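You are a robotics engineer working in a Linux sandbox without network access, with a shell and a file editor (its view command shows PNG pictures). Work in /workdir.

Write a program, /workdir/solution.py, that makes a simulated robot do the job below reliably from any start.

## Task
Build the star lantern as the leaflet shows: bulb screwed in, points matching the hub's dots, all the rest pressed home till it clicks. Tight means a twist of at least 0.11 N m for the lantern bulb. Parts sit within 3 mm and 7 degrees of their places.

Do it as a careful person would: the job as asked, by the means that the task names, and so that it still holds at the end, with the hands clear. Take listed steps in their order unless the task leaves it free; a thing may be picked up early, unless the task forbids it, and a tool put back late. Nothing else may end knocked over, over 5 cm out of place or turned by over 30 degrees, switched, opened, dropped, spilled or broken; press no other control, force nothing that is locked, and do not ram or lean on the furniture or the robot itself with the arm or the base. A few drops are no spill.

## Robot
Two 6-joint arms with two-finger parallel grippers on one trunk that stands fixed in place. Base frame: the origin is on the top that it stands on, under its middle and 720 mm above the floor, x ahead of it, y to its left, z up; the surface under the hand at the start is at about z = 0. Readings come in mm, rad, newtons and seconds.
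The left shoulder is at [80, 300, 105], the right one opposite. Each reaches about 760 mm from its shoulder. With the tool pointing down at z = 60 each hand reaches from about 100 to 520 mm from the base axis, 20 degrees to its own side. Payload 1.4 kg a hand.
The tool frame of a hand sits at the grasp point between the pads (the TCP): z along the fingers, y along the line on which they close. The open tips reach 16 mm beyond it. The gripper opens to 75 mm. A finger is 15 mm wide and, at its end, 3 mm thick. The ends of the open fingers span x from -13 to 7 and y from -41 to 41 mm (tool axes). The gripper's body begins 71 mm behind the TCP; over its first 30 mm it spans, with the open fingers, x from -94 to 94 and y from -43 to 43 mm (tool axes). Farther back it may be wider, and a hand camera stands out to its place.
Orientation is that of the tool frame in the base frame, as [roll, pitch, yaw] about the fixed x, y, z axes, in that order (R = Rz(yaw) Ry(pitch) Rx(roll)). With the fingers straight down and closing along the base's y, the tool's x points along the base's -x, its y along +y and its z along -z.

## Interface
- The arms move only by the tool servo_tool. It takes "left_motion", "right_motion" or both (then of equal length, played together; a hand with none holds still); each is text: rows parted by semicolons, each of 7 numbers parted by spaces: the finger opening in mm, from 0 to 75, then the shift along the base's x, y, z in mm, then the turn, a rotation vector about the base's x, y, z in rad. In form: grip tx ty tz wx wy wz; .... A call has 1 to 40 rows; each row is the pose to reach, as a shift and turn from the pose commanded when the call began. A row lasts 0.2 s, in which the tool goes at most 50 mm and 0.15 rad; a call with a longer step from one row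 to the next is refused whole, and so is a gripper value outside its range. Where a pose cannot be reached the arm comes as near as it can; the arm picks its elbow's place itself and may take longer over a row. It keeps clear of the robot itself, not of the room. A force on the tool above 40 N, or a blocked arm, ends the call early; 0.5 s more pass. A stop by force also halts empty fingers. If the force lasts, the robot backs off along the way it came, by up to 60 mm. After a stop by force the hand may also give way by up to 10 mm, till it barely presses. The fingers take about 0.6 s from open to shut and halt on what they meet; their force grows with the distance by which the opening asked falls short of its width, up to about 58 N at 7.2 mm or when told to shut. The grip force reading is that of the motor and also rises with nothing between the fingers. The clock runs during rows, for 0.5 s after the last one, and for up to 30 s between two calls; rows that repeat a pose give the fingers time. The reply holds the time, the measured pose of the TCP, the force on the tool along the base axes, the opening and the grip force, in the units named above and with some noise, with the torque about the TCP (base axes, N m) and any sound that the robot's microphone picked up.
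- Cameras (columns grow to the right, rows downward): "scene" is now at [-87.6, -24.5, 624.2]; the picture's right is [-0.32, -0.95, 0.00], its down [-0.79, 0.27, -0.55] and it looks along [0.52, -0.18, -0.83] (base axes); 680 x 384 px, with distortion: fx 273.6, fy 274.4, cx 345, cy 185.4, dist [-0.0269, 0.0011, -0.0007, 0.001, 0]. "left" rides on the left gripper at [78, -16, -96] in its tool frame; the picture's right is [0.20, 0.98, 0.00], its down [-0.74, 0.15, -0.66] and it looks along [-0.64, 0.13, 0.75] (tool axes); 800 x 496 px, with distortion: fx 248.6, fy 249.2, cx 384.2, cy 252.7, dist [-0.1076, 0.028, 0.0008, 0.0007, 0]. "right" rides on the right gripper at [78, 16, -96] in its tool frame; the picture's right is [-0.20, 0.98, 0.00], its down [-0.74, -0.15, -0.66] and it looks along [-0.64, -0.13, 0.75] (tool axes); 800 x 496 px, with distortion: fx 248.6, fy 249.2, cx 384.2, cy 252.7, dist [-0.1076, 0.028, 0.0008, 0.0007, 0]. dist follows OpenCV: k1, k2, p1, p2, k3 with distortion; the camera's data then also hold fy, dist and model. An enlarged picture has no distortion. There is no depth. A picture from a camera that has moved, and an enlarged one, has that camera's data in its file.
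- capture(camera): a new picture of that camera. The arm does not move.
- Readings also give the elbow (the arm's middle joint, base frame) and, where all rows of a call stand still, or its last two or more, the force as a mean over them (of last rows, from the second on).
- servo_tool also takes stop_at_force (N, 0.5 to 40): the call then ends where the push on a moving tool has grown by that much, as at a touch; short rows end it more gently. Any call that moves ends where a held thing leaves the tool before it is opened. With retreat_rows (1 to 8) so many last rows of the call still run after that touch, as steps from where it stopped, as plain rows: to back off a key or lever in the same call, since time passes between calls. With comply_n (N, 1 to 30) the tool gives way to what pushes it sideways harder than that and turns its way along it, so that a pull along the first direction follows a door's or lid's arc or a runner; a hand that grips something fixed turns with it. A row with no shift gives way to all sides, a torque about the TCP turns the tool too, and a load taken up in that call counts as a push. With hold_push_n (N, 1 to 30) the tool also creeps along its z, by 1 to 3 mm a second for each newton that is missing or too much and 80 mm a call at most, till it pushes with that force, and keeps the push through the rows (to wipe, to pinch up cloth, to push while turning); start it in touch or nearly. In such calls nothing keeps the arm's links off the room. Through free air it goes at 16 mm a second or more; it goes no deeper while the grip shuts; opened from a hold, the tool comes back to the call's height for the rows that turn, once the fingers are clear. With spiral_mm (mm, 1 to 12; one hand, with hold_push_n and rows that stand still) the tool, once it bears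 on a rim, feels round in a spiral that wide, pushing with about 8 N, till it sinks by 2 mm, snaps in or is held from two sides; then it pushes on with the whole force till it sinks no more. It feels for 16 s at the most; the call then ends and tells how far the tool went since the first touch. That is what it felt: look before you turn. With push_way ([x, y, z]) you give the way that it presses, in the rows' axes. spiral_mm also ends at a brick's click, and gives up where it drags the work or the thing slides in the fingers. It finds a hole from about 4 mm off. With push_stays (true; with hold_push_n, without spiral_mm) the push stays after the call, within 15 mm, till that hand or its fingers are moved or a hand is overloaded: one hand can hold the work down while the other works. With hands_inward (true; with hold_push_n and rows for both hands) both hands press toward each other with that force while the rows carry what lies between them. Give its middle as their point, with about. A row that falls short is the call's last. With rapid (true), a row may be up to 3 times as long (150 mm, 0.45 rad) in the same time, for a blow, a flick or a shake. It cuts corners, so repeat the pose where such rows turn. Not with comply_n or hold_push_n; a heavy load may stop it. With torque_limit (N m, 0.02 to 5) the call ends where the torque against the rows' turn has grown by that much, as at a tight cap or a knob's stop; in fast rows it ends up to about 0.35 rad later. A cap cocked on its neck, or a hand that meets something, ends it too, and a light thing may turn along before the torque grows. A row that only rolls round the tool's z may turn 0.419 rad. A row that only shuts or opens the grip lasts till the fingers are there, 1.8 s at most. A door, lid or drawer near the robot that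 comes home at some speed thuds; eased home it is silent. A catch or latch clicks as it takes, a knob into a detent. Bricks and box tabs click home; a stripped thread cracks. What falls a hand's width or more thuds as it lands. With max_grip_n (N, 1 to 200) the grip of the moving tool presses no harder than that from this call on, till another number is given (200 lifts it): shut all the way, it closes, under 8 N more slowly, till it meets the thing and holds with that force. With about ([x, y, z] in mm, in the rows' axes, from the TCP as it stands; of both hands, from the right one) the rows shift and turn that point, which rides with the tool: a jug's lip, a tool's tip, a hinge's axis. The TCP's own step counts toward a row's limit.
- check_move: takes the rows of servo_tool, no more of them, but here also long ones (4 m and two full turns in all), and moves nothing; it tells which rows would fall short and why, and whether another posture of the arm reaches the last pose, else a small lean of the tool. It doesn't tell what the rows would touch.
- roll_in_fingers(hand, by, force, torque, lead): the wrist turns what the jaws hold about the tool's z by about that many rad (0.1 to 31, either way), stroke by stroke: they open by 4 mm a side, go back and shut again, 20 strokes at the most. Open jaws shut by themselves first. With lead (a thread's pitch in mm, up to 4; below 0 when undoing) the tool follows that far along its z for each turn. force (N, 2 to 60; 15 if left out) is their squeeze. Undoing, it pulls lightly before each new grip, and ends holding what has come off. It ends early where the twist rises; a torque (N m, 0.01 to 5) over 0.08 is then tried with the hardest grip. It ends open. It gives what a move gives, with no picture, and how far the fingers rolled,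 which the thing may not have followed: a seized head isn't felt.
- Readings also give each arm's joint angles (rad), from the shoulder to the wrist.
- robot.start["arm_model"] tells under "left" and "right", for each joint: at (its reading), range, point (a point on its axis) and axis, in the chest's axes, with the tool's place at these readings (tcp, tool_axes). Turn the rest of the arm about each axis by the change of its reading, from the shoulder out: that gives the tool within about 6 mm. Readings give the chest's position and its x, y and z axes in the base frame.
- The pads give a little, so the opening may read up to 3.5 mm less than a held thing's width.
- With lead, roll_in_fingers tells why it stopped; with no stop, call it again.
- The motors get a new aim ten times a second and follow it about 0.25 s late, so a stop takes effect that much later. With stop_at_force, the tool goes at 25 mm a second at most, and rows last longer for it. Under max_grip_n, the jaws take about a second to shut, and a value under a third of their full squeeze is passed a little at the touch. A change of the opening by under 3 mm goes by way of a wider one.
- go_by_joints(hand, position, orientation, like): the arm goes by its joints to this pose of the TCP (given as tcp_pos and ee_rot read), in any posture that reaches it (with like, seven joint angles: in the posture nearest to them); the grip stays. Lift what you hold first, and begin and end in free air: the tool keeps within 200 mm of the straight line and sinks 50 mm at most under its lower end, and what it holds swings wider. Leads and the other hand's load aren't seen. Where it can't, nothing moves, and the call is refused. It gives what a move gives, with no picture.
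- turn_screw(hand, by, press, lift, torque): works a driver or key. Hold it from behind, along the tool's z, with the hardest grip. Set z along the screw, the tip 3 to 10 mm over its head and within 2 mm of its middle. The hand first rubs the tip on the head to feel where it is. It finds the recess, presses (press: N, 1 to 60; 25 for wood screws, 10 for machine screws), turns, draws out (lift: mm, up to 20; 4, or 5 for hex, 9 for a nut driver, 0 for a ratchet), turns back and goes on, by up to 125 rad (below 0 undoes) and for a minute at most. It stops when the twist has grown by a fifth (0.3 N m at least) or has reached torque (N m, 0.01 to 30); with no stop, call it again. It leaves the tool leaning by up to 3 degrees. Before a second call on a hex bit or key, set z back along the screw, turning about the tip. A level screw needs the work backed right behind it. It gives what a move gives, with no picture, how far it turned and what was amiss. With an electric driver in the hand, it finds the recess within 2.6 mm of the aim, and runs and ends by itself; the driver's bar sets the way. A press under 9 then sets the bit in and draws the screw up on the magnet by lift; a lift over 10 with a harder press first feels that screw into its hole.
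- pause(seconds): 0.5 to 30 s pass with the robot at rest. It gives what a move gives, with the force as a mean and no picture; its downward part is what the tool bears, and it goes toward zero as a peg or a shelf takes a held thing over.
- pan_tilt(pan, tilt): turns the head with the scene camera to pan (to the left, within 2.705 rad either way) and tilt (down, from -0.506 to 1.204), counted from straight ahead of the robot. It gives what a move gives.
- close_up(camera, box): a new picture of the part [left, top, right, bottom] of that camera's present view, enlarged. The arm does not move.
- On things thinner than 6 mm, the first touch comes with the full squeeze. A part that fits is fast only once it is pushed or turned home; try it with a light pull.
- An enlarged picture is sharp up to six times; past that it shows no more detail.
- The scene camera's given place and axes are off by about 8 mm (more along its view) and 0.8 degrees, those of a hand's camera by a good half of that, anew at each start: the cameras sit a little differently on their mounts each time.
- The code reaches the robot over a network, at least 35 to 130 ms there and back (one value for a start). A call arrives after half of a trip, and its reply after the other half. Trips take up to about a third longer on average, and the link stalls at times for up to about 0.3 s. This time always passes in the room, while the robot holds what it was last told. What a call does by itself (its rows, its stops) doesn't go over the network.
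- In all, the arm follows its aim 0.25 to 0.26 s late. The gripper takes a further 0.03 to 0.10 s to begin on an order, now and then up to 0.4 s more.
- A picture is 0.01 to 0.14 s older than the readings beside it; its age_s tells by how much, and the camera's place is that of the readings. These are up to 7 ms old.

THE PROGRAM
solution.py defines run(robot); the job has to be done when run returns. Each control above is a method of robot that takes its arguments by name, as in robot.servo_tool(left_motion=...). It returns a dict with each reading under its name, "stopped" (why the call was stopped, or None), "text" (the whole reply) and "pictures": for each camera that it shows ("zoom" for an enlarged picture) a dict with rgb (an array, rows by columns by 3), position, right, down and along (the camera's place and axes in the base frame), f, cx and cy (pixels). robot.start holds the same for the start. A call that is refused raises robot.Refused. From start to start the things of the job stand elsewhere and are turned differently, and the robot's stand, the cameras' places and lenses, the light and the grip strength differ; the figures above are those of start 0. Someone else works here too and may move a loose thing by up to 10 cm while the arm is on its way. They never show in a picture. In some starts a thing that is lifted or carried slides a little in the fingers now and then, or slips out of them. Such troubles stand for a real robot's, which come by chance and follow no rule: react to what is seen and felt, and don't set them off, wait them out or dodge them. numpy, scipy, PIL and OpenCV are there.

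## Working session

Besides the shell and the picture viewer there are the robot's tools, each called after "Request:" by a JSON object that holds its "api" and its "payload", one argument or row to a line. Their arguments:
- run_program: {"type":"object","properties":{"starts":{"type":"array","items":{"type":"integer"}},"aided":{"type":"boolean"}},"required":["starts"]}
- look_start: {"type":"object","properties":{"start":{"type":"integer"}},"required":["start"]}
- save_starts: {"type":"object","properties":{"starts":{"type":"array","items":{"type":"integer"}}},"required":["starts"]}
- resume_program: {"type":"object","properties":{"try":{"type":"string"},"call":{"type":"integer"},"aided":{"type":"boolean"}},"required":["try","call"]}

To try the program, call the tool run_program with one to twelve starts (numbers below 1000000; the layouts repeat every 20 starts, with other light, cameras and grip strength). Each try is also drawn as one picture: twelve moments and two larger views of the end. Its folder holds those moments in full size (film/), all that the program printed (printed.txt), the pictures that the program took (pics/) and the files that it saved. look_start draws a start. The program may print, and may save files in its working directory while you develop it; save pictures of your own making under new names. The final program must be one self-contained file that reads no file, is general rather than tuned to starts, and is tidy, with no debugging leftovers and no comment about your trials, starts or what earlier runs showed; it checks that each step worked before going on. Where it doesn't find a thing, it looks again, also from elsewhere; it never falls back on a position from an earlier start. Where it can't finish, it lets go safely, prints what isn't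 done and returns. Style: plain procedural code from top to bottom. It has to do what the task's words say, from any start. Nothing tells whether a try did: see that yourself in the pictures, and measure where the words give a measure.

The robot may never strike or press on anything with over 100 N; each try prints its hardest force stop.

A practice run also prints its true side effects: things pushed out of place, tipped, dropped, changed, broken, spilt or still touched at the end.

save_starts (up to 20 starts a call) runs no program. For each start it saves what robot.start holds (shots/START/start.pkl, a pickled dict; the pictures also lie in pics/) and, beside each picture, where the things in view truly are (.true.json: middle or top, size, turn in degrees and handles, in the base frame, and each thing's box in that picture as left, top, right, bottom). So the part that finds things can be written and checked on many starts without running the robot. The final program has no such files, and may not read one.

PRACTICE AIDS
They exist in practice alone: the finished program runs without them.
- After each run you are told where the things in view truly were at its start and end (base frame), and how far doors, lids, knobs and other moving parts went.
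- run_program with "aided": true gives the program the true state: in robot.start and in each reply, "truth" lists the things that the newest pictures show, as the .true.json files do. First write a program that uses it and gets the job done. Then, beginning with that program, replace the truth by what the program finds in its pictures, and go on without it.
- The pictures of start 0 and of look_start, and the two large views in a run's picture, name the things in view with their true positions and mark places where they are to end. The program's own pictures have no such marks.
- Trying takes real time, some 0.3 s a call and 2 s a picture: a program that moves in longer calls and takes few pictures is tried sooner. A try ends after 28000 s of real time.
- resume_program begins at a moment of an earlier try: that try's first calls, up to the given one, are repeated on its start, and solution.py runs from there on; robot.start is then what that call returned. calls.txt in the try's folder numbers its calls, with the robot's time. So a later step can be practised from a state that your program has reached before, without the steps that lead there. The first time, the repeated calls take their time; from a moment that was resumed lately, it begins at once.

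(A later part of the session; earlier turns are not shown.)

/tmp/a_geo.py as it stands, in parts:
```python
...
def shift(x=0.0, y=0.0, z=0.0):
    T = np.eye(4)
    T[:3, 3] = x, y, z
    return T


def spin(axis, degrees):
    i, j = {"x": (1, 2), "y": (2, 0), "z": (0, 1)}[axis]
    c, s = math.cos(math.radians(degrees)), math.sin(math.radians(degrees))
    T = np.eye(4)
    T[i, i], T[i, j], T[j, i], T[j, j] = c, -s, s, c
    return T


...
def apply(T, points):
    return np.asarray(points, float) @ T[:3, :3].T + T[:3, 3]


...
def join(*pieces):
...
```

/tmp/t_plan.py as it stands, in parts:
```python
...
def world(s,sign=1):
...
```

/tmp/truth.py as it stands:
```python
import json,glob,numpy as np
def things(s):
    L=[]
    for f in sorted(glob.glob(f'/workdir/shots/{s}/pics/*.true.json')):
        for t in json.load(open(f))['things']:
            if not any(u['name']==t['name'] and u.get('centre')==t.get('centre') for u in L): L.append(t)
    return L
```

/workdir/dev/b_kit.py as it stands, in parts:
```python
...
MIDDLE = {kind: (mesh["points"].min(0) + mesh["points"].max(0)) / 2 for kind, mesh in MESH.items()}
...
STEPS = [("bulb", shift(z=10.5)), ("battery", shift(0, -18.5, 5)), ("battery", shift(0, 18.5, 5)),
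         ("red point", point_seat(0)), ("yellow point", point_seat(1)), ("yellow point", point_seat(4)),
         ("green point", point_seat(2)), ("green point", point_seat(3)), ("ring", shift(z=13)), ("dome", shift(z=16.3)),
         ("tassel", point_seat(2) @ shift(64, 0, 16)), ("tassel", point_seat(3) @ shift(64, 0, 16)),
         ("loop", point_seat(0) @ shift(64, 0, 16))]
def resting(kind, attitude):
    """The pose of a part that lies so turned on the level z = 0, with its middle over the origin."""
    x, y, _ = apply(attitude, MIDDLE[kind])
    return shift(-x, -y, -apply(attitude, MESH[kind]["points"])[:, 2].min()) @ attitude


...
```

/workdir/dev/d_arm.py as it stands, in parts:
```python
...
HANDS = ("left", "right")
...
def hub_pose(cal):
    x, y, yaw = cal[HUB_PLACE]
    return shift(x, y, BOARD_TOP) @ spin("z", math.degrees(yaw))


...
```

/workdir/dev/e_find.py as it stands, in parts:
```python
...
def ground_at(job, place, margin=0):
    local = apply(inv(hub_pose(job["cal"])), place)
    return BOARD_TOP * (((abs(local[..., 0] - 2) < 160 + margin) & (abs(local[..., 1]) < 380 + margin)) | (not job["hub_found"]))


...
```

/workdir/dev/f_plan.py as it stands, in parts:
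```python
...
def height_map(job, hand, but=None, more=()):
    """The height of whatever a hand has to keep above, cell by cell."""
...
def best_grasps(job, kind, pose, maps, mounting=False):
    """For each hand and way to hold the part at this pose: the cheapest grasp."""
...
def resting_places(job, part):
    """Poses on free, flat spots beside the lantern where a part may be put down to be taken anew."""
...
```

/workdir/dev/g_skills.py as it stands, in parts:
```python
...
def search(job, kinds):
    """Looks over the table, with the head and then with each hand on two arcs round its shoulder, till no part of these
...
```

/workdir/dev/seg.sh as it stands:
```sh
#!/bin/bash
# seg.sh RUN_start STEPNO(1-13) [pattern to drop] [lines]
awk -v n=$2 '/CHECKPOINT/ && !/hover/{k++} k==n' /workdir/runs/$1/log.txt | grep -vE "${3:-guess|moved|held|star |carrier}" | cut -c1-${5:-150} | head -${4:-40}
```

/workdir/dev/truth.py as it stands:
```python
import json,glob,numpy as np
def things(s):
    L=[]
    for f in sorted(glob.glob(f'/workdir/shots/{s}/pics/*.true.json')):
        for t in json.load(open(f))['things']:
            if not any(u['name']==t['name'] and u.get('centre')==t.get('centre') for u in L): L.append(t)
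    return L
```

```bash
cd /workdir/dev; ./seg.sh 030_start108 12 "moved|star |carrier|approach" 120 150 | awk '/guess/{g[++n]=$0; next} {if(n){best=""; bs=0; for(i=1;i<=n;i++){split(g[i],a,"sure "); s=a[2]+0; if(s>bs){bs=s;best=g[i]}}; print best; n=0}; print}' | head -70
```

```text
[636 816s p265] CHECKPOINT tassel real 2475
[636 816s p265] PLAN tassel right (13.7, 90, 0, -27) 0 23.8 True [ 194. -268.   25.] [0. 0. 1.]
[638 825s p266]    guess tassel score 0.83 quality 0.72 sure 0.77 [ 177.3 -345.7   19.6] [ 0.07 -0.9   0.42]
[638 825s p266] seen from above tassel [-0.6 -3.7 -5.3] [ 3.2  8.  -1.6] inf 0
[638 825s p266] PLAN tassel right (22.4, 60, 180, 0) 0 30.2 False [ 354. -397.   18.] [ 0.1 -0.9  0.5]
[640 835s p267]    guess tassel score 0.85 quality 0.63 sure 0.74 [ 177.4 -347.5   18.4] [ 0.12 -0.9   0.41]
[640 835s p267] seen from above tassel [-0.3 -0.6  0.1] [-4.  -4.2  1.5] 6.139605844163919 0
[645 840s p269] gripped tassel 20.1 26.6
[647 841s p270] held tassel 0.44 [-0.1 -0.3 -0.5] [-1.  -1.   1.4]
[649 844s p271] held tassel 0.43 [-0. -0. -0.] [0. 0. 0.]
[655 852s p272]    guess tassel score 0.86 quality 0.61 sure 0.73 [ 328.3 -379.    17.9] [ 0.11 -0.89  0.44]
[655 852s p272] PLAN tassel right (13.7, 90, 0, -36) 0 24.9 False [264. -14.  20.] [ 0.1 -0.2  1. ]
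[656 862s p272] late [ 0.001 -0.028 -0.013 -0.     0.002 -0.   ]
[658 863s p273]    guess tassel score 0.78 quality 0.79 sure 0.79 [ 329.2 -380.3   17.6] [ 0.09 -0.85  0.51]
[658 863s p273] seen from above tassel [1.2 0.1 2.6] [-4.8  1.2  0.1] 1.3978874422905834 0
[665 869s p275] gripped tassel 13.4 28.9
[667 871s p276] held tassel 0.63 [-1.4  0.5  1.1] [ 0.7 -1.2 -0.1]
[670 880s p277] held tassel 0.47 [-0.  0.  0.] [ 0. -0.  0.]
[676 887s p278]    guess tassel score 0.84 quality 0.70 sure 0.77 [286.4   6.5  17.9] [ 0.13 -0.89  0.44]
[676 887s p278] PLAN tassel right (13.7, 90, 0, -45) 0 25.0 False [164. -14.  20.] [ 0.1 -0.2  1. ]
[678 896s p279]    guess tassel score 0.79 quality 0.67 sure 0.72 [284.7   4.5  19.2] [ 0.09 -0.85  0.52]
[678 896s p279] seen from above tassel [-0.2 -3.9  2.8] [2.6 4.6 1.9] 0.728782021112248 0
[683 901s p281] gripped tassel 13.2 27.6
[685 902s p282] held tassel 0.53 [ 0.8  0.6 -0.9] [ 0.8  2.1 -0.1]
[687 905s p283] held tassel 0.52 [0. 0. 0.] [-0. -0. -0.]
[693 912s p284]    guess tassel score 0.84 quality 0.71 sure 0.77 [186.4   8.3  18.5] [ 0.13 -0.89  0.43]
[693 912s p284] PLAN tassel right (13.7, 90, 0, -54) 0 25.5 False [164. -14.  20.] [ 0.1 -0.2  1. ]
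[695 921s p285]    guess tassel score 0.68 quality 0.61 sure 0.64 [185.2   4.9  19.9] [ 0.08 -0.84  0.53]
[695 921s p285] seen from above tassel [ 0.9 -5.8  3.2] [4.1 5.8 2. ] 0.24215954759878489 0
[702 927s p288] gripped tassel 13.2 27.3
[704 928s p289] held tassel 0.64 [0.3 0.6 1.2] [-0.4 -0.  -0.1]
[706 931s p290] held tassel 0.57 [0. 0. 0.] [-0. -0.  0.]
[713 939s p291]    guess tassel score 0.80 quality 0.61 sure 0.70 [188.3   7.9  18.7] [ 0.12 -0.88  0.46]
[713 939s p291] PLAN tassel right (13.7, 90, 0, -54) 0 25.4 False [164. -14.  20.] [ 0.1 -0.2  1. ]
[715 949s p292]    guess tassel score 0.69 quality 0.61 sure 0.65 [186.    4.2  19.7] [ 0.09 -0.82  0.56]
[715 949s p292] seen from above tassel [-0.3 -6.2  2.8] [4.1 5.1 2.1] 0.20695574171670952 0
[723 956s p295] gripped tassel 13.1 28.2
[725 957s p296] held tassel 0.65 [-0.   0.6 -0.2] [-0.2  1.1  0.2]
[727 960s p297] held tassel 0.59 [ 0. -0.  0.] [-0.  0.  0.]
[733 967s p298]    guess tassel score 0.80 quality 0.64 sure 0.71 [185.7   8.5  18.6] [ 0.12 -0.88  0.46]
[733 967s p298] PLAN tassel right (13.7, 90, 0, -54) 0 25.4 False [164. -14.  20.] [ 0.1 -0.2  1. ]
```

```bash
cd /workdir/dev; ./r <<'EOF'
import re,glob,numpy as np,math
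rows=[]
for f in sorted(glob.glob('../runs/0[123][0-9]_start*/log.txt')):
    plan=None; gripped=False; best=None; pid=None
    for l in open(f):
        m=re.search(r'PLAN tassel (\w+) (\(.*?\)) (\S+) (\S+) (\w+) \[(.*?)\] \[(.*?)\]',l)
        if m or 'STEP' in l:
            if plan and gripped and best and plan[5]=='False':
                v=np.array(plan[7].split(),float)
                rows.append((plan[2].split(',')[0]+plan[2].split(',')[1] if '13.7' in plan[2] else 'skirt', round(math.degrees(math.atan2(v[1],v[2]))), round(math.degrees(math.atan2(best[1][1],best[1][2]))), plan[2], f.split('/')[2]))
            plan=m; gripped=False; best=None
        if 'gripped tassel' in l: gripped=True; best=None
        if 'LOST' in l: gripped=False
        g=re.search(r'guess tassel .* sure (\S+) \[.*?\] \[(.*?)\]',l)
        if g and gripped and (best is None or float(g[1])>best[0]): best=(float(g[1]),np.array(g[2].split(),float))
rows.sort(key=lambda r:(r[0],abs(r[1])))
import collections
d=collections.defaultdict(list)
for r in rows: d[r[0],abs(r[1])].append((r[2]*(1 if r[1]>=0 else -1), r[4][:3]))
for k,v in d.items(): print(k, ' '.join('%d(%s)'%a for a in v))
EOF
```

```text
('(13.7 0', 0) -90(016) 26(019) 66(023) 8(030)
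('(13.7 180', 0) -9(016)
('(13.7 270', 0) 66(016) 63(016) -61(016) -63(016) 72(016) 78(016)
('(13.7 90', 0) 74(016) -64(016) -59(016)
('(13.7 90', 11) 64(020) 64(020) 64(020) 64(020) 64(020) 63(020) 80(020) 64(026) 66(026) 64(030) 64(030) 62(030) 62(030) 21(030) 48(030)
('(13.7 90', 29) 61(019) 78(019)
('skirt', 0) 180(016) 9(023) 54(026) 59(030)
('skirt', 11) 10(030)
('skirt', 29) 60(019) 63(019) 26(019) 61(019) 58(019) 25(019) 25(019) 28(019) 59(019) 27(019)
('skirt', 61) 62(019) 63(019) 69(019) 62(019) 63(019) 66(019) 62(019) 60(019) 62(019) 63(019) 63(019) 60(020) 63(020) 62(020) 60(020) 59(020) 65(020) 80(020) 59(020) 64(023) 59(023) 62(023) 62(023) 60(023) 64(023) 66(023) 59(023) 64(023) 69(023) 60(023) 64(023) 64(026) 73(026) 71(026) 58(026) 60(026) 68(026) 64(026) 64(026) 66(026) 59(026) 57(026) 60(030) 61(030) 64(030) 60(030) 64(030) 65(030) 64(030) 63(030) 64(030) 66(030) 60(030) 62(030) 64(030) 59(030)
('skirt', 72) 61(016) 63(016) 60(016) 66(016) 62(016) 64(016)
('skirt', 127) 158(019) 58(023) 83(026)
```

```bash
cd /workdir/dev; cat t_plan.py lv.py; ls ../runs/030_start108/*.pkl | tr '\n' ' '
```

```text
import time,builtins,sys,pickle
from f_plan import *
from truth import things
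NAME={'red star point':'red point','yellow star point':'yellow point','green star point':'green point','lantern bulb':'bulb','short battery':'battery','locking ring':'ring','lantern dome':'dome','tassel':'tassel','hanging loop':'loop'}
def world(s,sign=1):
    L=things(s%20); b=np.array([t for t in L if t['name']=='hanging loop'][0]['centre'])+[109,330,0]
    cal=np.zeros(41); cal[HUB_PLACE]=b[0]-2,b[1],0
    if s>=20:
        rng=np.random.default_rng(s); sign=rng.choice([-1,1])
        for h in HANDS: cal[OFFSET[h]]=np.radians(rng.normal(size=6)*[1,1.3,1.3,2,2,2])
    job=dict(cal=cal,parts=[],hub_found=True,failures=[],left={},right={})
    for t in L:
        if t['name'] in NAME:
            k=NAME[t['name']]; tilt=t['tilt']; A=spin('z',t['yaw']+90)
            if k=='tassel': A=A@spin('y',-5)@spin('x',sign*tilt*(tilt>8))
            elif tilt>60: A=A@spin('y',90)
            c=t['centre']; T=shift(c[0],c[1],0)@resting(k,A); T=shift(z=-height_over_ground(job,k,T))@T
            job['parts'].append(dict(kind=k,pose=T,state='loose',truth=t))
    for h in HANDS: job[h]['parking']=choose_parking(job,h)
    return job
def say(pl): return '%s%.0f%s'%(pl['pick']['hand'][0],pl['cost'],'' if pl['mounts'] else '*')
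if __name__=='__main__':
  for s in map(int,sys.argv[1:]):
    job=world(s); t=time.time(); out=[]
    for kind,seat in STEPS:
        for p in job['parts']:
            if p['state']=='loose' and in_the_way(job,p,kind,seat):
                pl=plan(job,p,dict(STEPS)[p['kind']],True); out.append('ASIDE:%s:%s'%(p['kind'][:3],pl and say(pl)))
                if pl: p['pose']=pl['put']['part']@pl['put']['hold']@inv(pl['pick']['hold'])
        c=[p for p in job['parts'] if p['kind']==kind and p['state']=='loose']
        if not c: out.append(kind[:3]+':?'); continue
        P=[(plan(job,p,seat),p) for p in c]; pl,p=min(P,key=lambda x:x[0]['cost'] if x[0] else 1e9)
        out.append('%s:%s'%(kind[:3],say(pl)+(str(pl['pick']['key'][1:]).replace(' ','') if kind=='tassel' else '') if pl else 'NONE'+str((p['truth']['centre'],p['truth']['yaw'],p['truth']['tilt']))))
        p.update(state='mounted',pose=seat)
    print(s,job['cal'][38:40],' '.join(out),'%.0fs'%(time.time()-t),flush=True)
import pickle,glob,builtins
for n in 'dbg_fit dbg_reading dbg_view dbg_state_of dbg_checkpoint dbg_skip'.split(): setattr(builtins,n,lambda *a:None)
builtins.dbg_note=lambda *a:print('   ',*a)
from h_main import *
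from dbg import draw,sheet
np.set_printoptions(suppress=True,linewidth=200,precision=2)
def views(run):
    d=glob.glob('/workdir/runs/*'+run)[-1]; V=pickle.load(open(d+'/views.pkl','rb')); V=[v for i,v in enumerate(V) if not (i>2 and all(u['n']<0 for u in V[i-3:i+1]))]; F=sorted(glob.glob(d+'/pics/*zoom*.png'),key=lambda f:int(f.split('/')[-1].split('_')[0]))
    for v,f in zip(V,F): v['file']=f
    if len(F)!=len(V): print('pics',len(F),'views',len(V),[(v.get('calls'),v.get('file','')[-14:]) for v in V[:3]+V[60:63]])
    return {v['n']:v for v in V}
def load(v):
    rgb=cv2.imread(v['file'])[...,::-1].copy()
    job=pickle.loads(v['state']); job.setdefault('gains',{c:np.ones(3) for c in ('scene','left','right')})
    return job,dict(v,**make_view(dict(rgb=rgb,f=v['f'],cx=v['centre'][0],cy=v['centre'][1]),job['gains'][v['camera']]))
../runs/030_start108/state_255.pkl ../runs/030_start108/state_339.pkl ../runs/030_start108/state_351.pkl ../runs/030_start108/state_366.pkl ../runs/030_start108/state_378.pkl ../runs/030_start108/state_392.pkl ../runs/030_start108/state_403.pkl ../runs/030_start108/state_416.pkl ../runs/030_start108/state_427.pkl ../runs/030_start108/state_440.pkl ../runs/030_start108/state_474.pkl ../runs/030_start108/state_487.pkl ../runs/030_start108/state_499.pkl ../runs/030_start108/state_511.pkl ../runs/030_start108/state_547.pkl ../runs/030_start108/state_560.pkl ../runs/030_start108/state_571.pkl ../runs/030_start108/state_584.pkl ../runs/030_start108/state_595.pkl ../runs/030_start108/state_609.pkl ../runs/030_start108/state_621.pkl ../runs/030_start108/state_636.pkl ../runs/030_start108/state_763.pkl ../runs/030_start108/state_777.pkl ../runs/030_start108/state_788.pkl ../runs/030_start108/state_90.pkl ../runs/030_start108/views.pkl 
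```

```bash
cd /workdir/dev; mkdir -p old5; cp *.py old5/; cat > t_tas2.py <<'EOF'
import builtins; builtins.dbg_note=lambda *a:None
from t_plan import *
np.set_printoptions(suppress=True,linewidth=200,precision=1)
for s in map(int,sys.argv[1:]):
    job=world(s)
    job['parts']=[dict(kind=k,pose=seat,seat=seat,state='mounted') for k,seat in STEPS[:10]]
    part=dict(kind='tassel',pose=shift(300,400,9)@resting('tassel',spin('y',-5)@spin('x',61)),state='loose'); job['parts'].append(part)
    maps={h:height_map(job,h,part) for h in HANDS}
    rest={}
    spots={tuple(apply(p,MIDDLE['tassel'])[:2].round()):ground_at(job,apply(p,MIDDLE['tassel'])) for p in resting_places(job,part)}
    for roll in (61,-61):
        for (x,y),z in spots.items():
            for yaw in range(0,360,30):
                for key,g in best_grasps(job,'tassel',shift(x,y,z)@spin('z',yaw)@resting('tassel',spin('y',-5)@spin('x',roll)),maps).items():
                    if g['cost']<rest.get((key,roll),99): rest[key,roll]=g['cost']
    for n in (10,11):
        d=best_grasps(job,'tassel',hub_pose(job['cal'])@STEPS[n][1],maps,True)
        out=[]
        for roll in (61,-61):
            c=sorted((g['cost']+rest.get((key,roll),99),key,g['cost']) for key,g in d.items())[:2]
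            out.append('%+d: '%roll+' '.join('%s%s %.0f(%.0f)'%(k[0][0],str(k[1][1:]).replace(' ',''),a,b) for a,k,b in c))
        print(s,job['cal'][38:40],n,' | '.join(out),flush=True)
EOF
(python3 t_tas2.py 0 1 2 3 4 5 6 7 8 9 > /tmp/a1 &  python3 t_tas2.py 10 11 12 13 14 15 16 17 18 19 > /tmp/a2; wait); cat /tmp/a1 /tmp/a2
```

```text
0 [ 383. -100.] 10 +61: r(0,0,12) 11(1) l(0,180,-12) 11(1) | -61: l(0,180,-12) 11(1) r(0,0,12) 11(1)
0 [ 383. -100.] 11 +61: r(0,180,-12) 11(1) r(0,180,0) 11(0) | -61: r(0,180,-12) 11(1) r(0,180,0) 11(0)
1 [ 383. -200.] 10 +61: r(0,0,12) 11(1) r(0,180,-12) 11(1) | -61: r(0,0,12) 11(1) r(0,180,-12) 11(1)
1 [ 383. -200.] 11 +61: r(0,180,-12) 11(1) r(0,180,0) 11(0) | -61: r(0,180,-12) 11(1) r(0,180,0) 11(0)
2 [333. 150.] 10 +61: l(0,180,-12) 11(1) l(0,180,0) 11(0) | -61: l(0,180,-12) 11(1) l(0,180,0) 11(0)
2 [333. 150.] 11 +61: l(0,0,12) 11(1) r(0,180,-12) 11(1) | -61: l(0,0,12) 11(1) r(0,180,-12) 11(1)
3 [ 383. -200.] 10 +61: r(0,0,12) 11(1) r(0,180,-12) 11(1) | -61: r(0,0,12) 11(1) r(0,180,-12) 11(1)
3 [ 383. -200.] 11 +61: r(0,180,-12) 11(1) r(0,180,0) 11(0) | -61: r(0,180,-12) 11(1) r(0,180,0) 11(0)
4 [333. -50.] 10 +61: r(0,0,12) 11(1) r(0,180,-12) 11(1) | -61: r(0,0,12) 11(1) r(0,180,-12) 11(1)
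4 [333. -50.] 11 +61: r(0,180,-12) 11(1) r(0,180,0) 11(0) | -61: r(0,180,-12) 11(1) r(0,180,0) 11(0)
5 [ 383. -200.] 10 +61: r(0,0,12) 11(1) r(0,180,-12) 11(1) | -61: r(0,0,12) 11(1) r(0,180,-12) 11(1)
5 [ 383. -200.] 11 +61: r(0,180,-12) 11(1) r(0,180,0) 11(0) | -61: r(0,180,-12) 11(1) r(0,180,0) 11(0)
6 [ 383. -200.] 10 +61: r(0,0,12) 11(1) r(0,180,-12) 11(1) | -61: r(0,0,12) 11(1) r(0,180,-12) 11(1)
6 [ 383. -200.] 11 +61: r(0,180,-12) 11(1) r(0,180,0) 11(0) | -61: r(0,180,-12) 11(1) r(0,180,0) 11(0)
7 [ 383. -100.] 10 +61: r(0,0,12) 11(1) l(0,180,-12) 11(1) | -61: l(0,180,-12) 11(1) r(0,0,12) 11(1)
7 [ 383. -100.] 11 +61: r(0,180,-12) 11(1) r(0,180,0) 11(0) | -61: r(0,180,-12) 11(1) r(0,180,0) 11(0)
8 [ 283. -200.] 10 +61: r(0,0,12) 11(1) l(0,180,-12) 11(1) | -61: l(0,180,-12) 11(1) r(0,0,12) 11(1)
8 [ 283. -200.] 11 +61: r(90,0,18) 13(5) r(90,0,27) 13(6) | -61: r(90,0,-27) 19(13) r(90,0,-18) 24(9)
9 [ 383. -200.] 10 +61: r(0,0,12) 11(1) r(0,180,-12) 11(1) | -61: r(0,0,12) 11(1) r(0,180,-12) 11(1)
9 [ 383. -200.] 11 +61: r(0,180,-12) 11(1) r(0,180,0) 11(0) | -61: r(0,180,-12) 11(1) r(0,180,0) 11(0)
10 [ 283. -100.] 10 +61: r(0,0,12) 11(1) l(0,180,-12) 11(1) | -61: l(0,180,-12) 11(1) r(0,0,12) 11(1)
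10 [ 283. -100.] 11 +61: r(0,180,0) 11(0) r(90,0,27) 12(6) | -61: r(0,180,0) 11(0) l(90,0,-27) 12(6)
11 [ 383. -100.] 10 +61: r(0,0,12) 11(1) l(0,180,-12) 11(1) | -61: l(0,180,-12) 11(1) r(0,0,12) 11(1)
11 [ 383. -100.] 11 +61: r(0,180,-12) 11(1) r(0,180,0) 11(0) | -61: r(0,180,-12) 11(1) r(0,180,0) 11(0)
12 [ 383. -200.] 10 +61: r(0,0,12) 11(1) r(0,180,-12) 11(1) | -61: r(0,0,12) 11(1) r(0,180,-12) 11(1)
12 [ 383. -200.] 11 +61: r(0,180,-12) 11(1) r(0,180,0) 11(0) | -61: r(0,180,-12) 11(1) r(0,180,0) 11(0)
13 [ 383. -100.] 10 +61: r(0,0,12) 11(1) l(0,180,-12) 11(1) | -61: l(0,180,-12) 11(1) r(0,0,12) 11(1)
13 [ 383. -100.] 11 +61: r(0,180,-12) 11(1) r(0,180,0) 11(0) | -61: r(0,180,-12) 11(1) r(0,180,0) 11(0)
14 [333. 150.] 10 +61: l(0,180,-12) 11(1) l(0,180,0) 11(0) | -61: l(0,180,-12) 11(1) l(0,180,0) 11(0)
14 [333. 150.] 11 +61: l(0,0,12) 11(1) r(0,180,-12) 11(1) | -61: l(0,0,12) 11(1) r(0,180,-12) 11(1)
15 [ 383. -100.] 10 +61: r(0,0,12) 11(1) l(0,180,-12) 11(1) | -61: l(0,180,-12) 11(1) r(0,0,12) 11(1)
15 [ 383. -100.] 11 +61: r(0,180,-12) 11(1) r(0,180,0) 11(0) | -61: r(0,180,-12) 11(1) r(0,180,0) 11(0)
16 [ 383. -100.] 10 +61: r(0,0,12) 11(1) l(0,180,-12) 11(1) | -61: l(0,180,-12) 11(1) r(0,0,12) 11(1)
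16 [ 383. -100.] 11 +61: r(0,180,-12) 11(1) r(0,180,0) 11(0) | -61: r(0,180,-12) 11(1) r(0,180,0) 11(0)
17 [ 383. -200.] 10 +61: r(0,0,12) 11(1) r(0,180,-12) 11(1) | -61: r(0,0,12) 11(1) r(0,180,-12) 11(1)
17 [ 383. -200.] 11 +61: r(0,180,-12) 11(1) r(0,180,0) 11(0) | -61: r(0,180,-12) 11(1) r(0,180,0) 11(0)
18 [ 333. -250.] 10 +61: r(0,0,12) 11(1) r(0,180,-12) 11(1) | -61: r(0,0,12) 11(1) r(0,180,-12) 11(1)
18 [ 333. -250.] 11 +61: r(0,180,-12) 11(1) r(0,180,0) 11(0) | -61: r(0,180,-12) 11(1) r(0,180,0) 11(0)
19 [ 283. -200.] 10 +61: r(0,0,12) 11(1) l(0,180,-12) 11(1) | -61: l(0,180,-12) 11(1) r(0,0,12) 11(1)
19 [ 283. -200.] 11 +61: r(90,0,18) 13(5) r(90,0,27) 13(6) | -61: r(90,0,-27) 19(13) r(90,0,-18) 24(9)
```

```bash
cd /workdir/dev; ./seg.sh 030_start204 12 "star |carrier" 120 150 | awk '/guess/{g[++n]=$0; next} {if(n){best=""; bs=0; for(i=1;i<=n;i++){split(g[i],a,"sure "); s=a[2]+0; if(s>bs){bs=s;best=g[i]}}; print best; n=0}; print}' | head -50; echo;  ./seg.sh 030_start204 11 "star |carrier" 120 150 | awk '/guess/{g[++n]=$0; next} {if(n){best=""; bs=0; for(i=1;i<=n;i++){split(g[i],a,"sure "); s=a[2]+0; if(s>bs){bs=s;best=g[i]}}; print best; n=0}; print}' | head -30
```

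```text
[477 665s p158] CHECKPOINT tassel real 1879
[477 665s p158] PLAN tassel right (13.7, 90, 0, 27) 0 12.8 True [ 242. -118.   25.] [0. 0. 1.]
[479 671s p159]    guess tassel score 0.83 quality 0.86 sure 0.85 [ 142.9 -283.4   10.4] [0.09 0.13 0.99]
[479 671s p159] seen from above tassel [-1.1 -2.8 -2.2] [-1.7  1.  -0.8] 3.5945762706326785 0
[481 674s p159] moved, off by [-0.1  0.3 -0.3] [ 0.1 -0.2 -0.1]
[482 674s p160] approach 12 quality 0.77 off [-1.4  0.4  1.6]
[485 676s p160] moved, off by [-1.3 -0.1  1.5] [0.  0.5 0.1]
[486 676s p161] approach 0 quality 0.79 off [-0.7  0.7  1.9]
[489 680s p161] moved, off by [-1.3 -0.2 -0. ] [0.1 0.1 0.2]
[491 681s p162] PLAN tassel right (13.7, 90, 0, 27) 0 19.4 True [ 242. -118.   25.] [0. 0. 1.]
[493 686s p163]    guess tassel score 0.85 quality 0.79 sure 0.82 [ 135.3 -282.2    9.2] [0.11 0.89 0.44]
[493 686s p163] seen from above tassel [-24.6   2.5  -5.5] [ -5.8 -50.6   1.8] inf 0
[493 686s p163] NO PLAN tassel [(array([ 135., -282.,    9.]), array([0.11, 0.89, 0.44]))]
[493 686s p163] no way right None True
[493 686s p163] NO PLAN tassel [(array([ 135., -282.,    9.]), array([0.11, 0.89, 0.44]))]
[493 686s p163] no way right None True
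[493 686s p163] NO PLAN tassel [(array([ 135., -282.,    9.]), array([0.11, 0.89, 0.44]))]
[493 686s p163] STEP tassel False 20s

[448 616s p148] CHECKPOINT tassel real 1754
[448 616s p148] PLAN tassel right (22.4, -45, 180, 0) 0 16.1 False [319. 101.  20.] [0.1 0.2 1. ]
[450 631s p148] late [-0.     0.008 -0.033  0.024 -0.    -0.007]
[452 632s p149]    guess tassel score 0.82 quality 0.72 sure 0.77 [ 318.6 -501.5    8.4] [0.07 0.17 0.98]
[452 632s p149] seen from above tassel [-14.1  -5.8  -0.1] [-15.6 -40.   -8.5] 7.46247425416551 4
[452 632s p149] PLAN tassel right (13.7, 0, 180, 0) -8 1.2 True [243.  16.  25.] [0. 0. 1.]
[454 638s p150]    guess tassel score 0.82 quality 0.81 sure 0.81 [ 318.4 -503.3    8.5] [0.06 0.16 0.99]
[454 638s p150] seen from above tassel [-0.3 -1.5  1. ] [-1.  -0.3  0. ] 0.1318694645954702 0
[456 640s p150] moved, off by [0.4 0.5 0.2] [ 0.2  0.  -0.4]
[457 640s p151] approach 12 quality 0.73 off [-0.2 -0.3  0.7]
[458 642s p151] moved, off by [ 0.4  0.1 -0.1] [-0.1  0.2 -0. ]
[459 642s p152] approach 0 quality 0.71 off [ 1.1 -0.1 -0.3]
[460 643s p152] gripped tassel 13.0 26.9
[462 645s p153] held tassel 0.74 [-0.1  0.   0.6] [-1.3  1.7 -0. ]
[464 649s p154] held tassel 0.67 [-0. -0. -0.] [ 0. -0.  0.]
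[464 649s p154] CHECKPOINT hover tassel real 1828
[465 651s p154] moved, off by [ 1.  -1.1  1.4] [-0.2 -0.4 -0.4]
[466 651s p155] held tassel 0.64 [-0. -0. -0.] [-0.  0. -0.]
[468 654s p155] moved, off by [-1.2  1.   0.6] [0.2 0.1 0.2]
[470 655s p156] held tassel 0.65 [-0. -0. -0.] [ 0. -0. -0.]
[470 655s p156]   >> tassel touch [-1.2  0.5 -0.3] [-1.7 12.4  0.3] [-0.99 -0.15 -0.01] 12
[471 655s p156] TEXT None heard: snap [0.9, 0.8, -0.4] [1.3, 2.6, 4.0]
[472 660s p157] held tassel 0.65 [-0.  0.  0.] [0. 0. 0.]
[472 660s p157]   >> tassel felt in [-0.4  0.3 -6.2] [-0.9  0.8 -1.5]
[477 665s p158] RESULT tassel 0.70 0.70 [ 0.3 -0.   0.7] [ 1.4 -0.1 -0.9]
[477 665s p158] STEP tassel True 49s
```

```bash
cd /workdir/dev; ./r <<'EOF'
import re,glob,numpy as np,math,collections
# outcome of tassel picks by grasp family
d=collections.defaultdict(collections.Counter)
for f in sorted(glob.glob('../runs/0[23][0-9]_start*/log.txt')):
    if int(f.split('/')[2][:3])<23: continue
    plan=None
    for l in open(f):
        m=re.search(r'PLAN tassel (\w+) \((.*?)\) (\S+) (\S+) (\w+)',l)
        if m or 'STEP' in l:
            if plan:
                k=plan[2].split(', ')
                fam='skirt' if k[0]=='22.4' else 'eye' if k[1]=='90' else 'side lean %d'%abs(int(plan[3]))
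                d[fam][('refused' if n==0 else 'missed') if not gripped else 'ok%d'%n]+=1
            plan=m; gripped=False; n=0
        if 'approach' in l: n+=1
        if 'gripped tassel' in l: gripped=True
for k,v in d.items(): print(k,sorted(v.items()))
EOF
```

```text
Traceback (most recent call last):
  File "/workdir/dev/_t.py", line 15, in <module>
    if 'approach' in l: n+=1
                        ^
NameError: name 'n' is not defined. Did you mean: 'np'?
```

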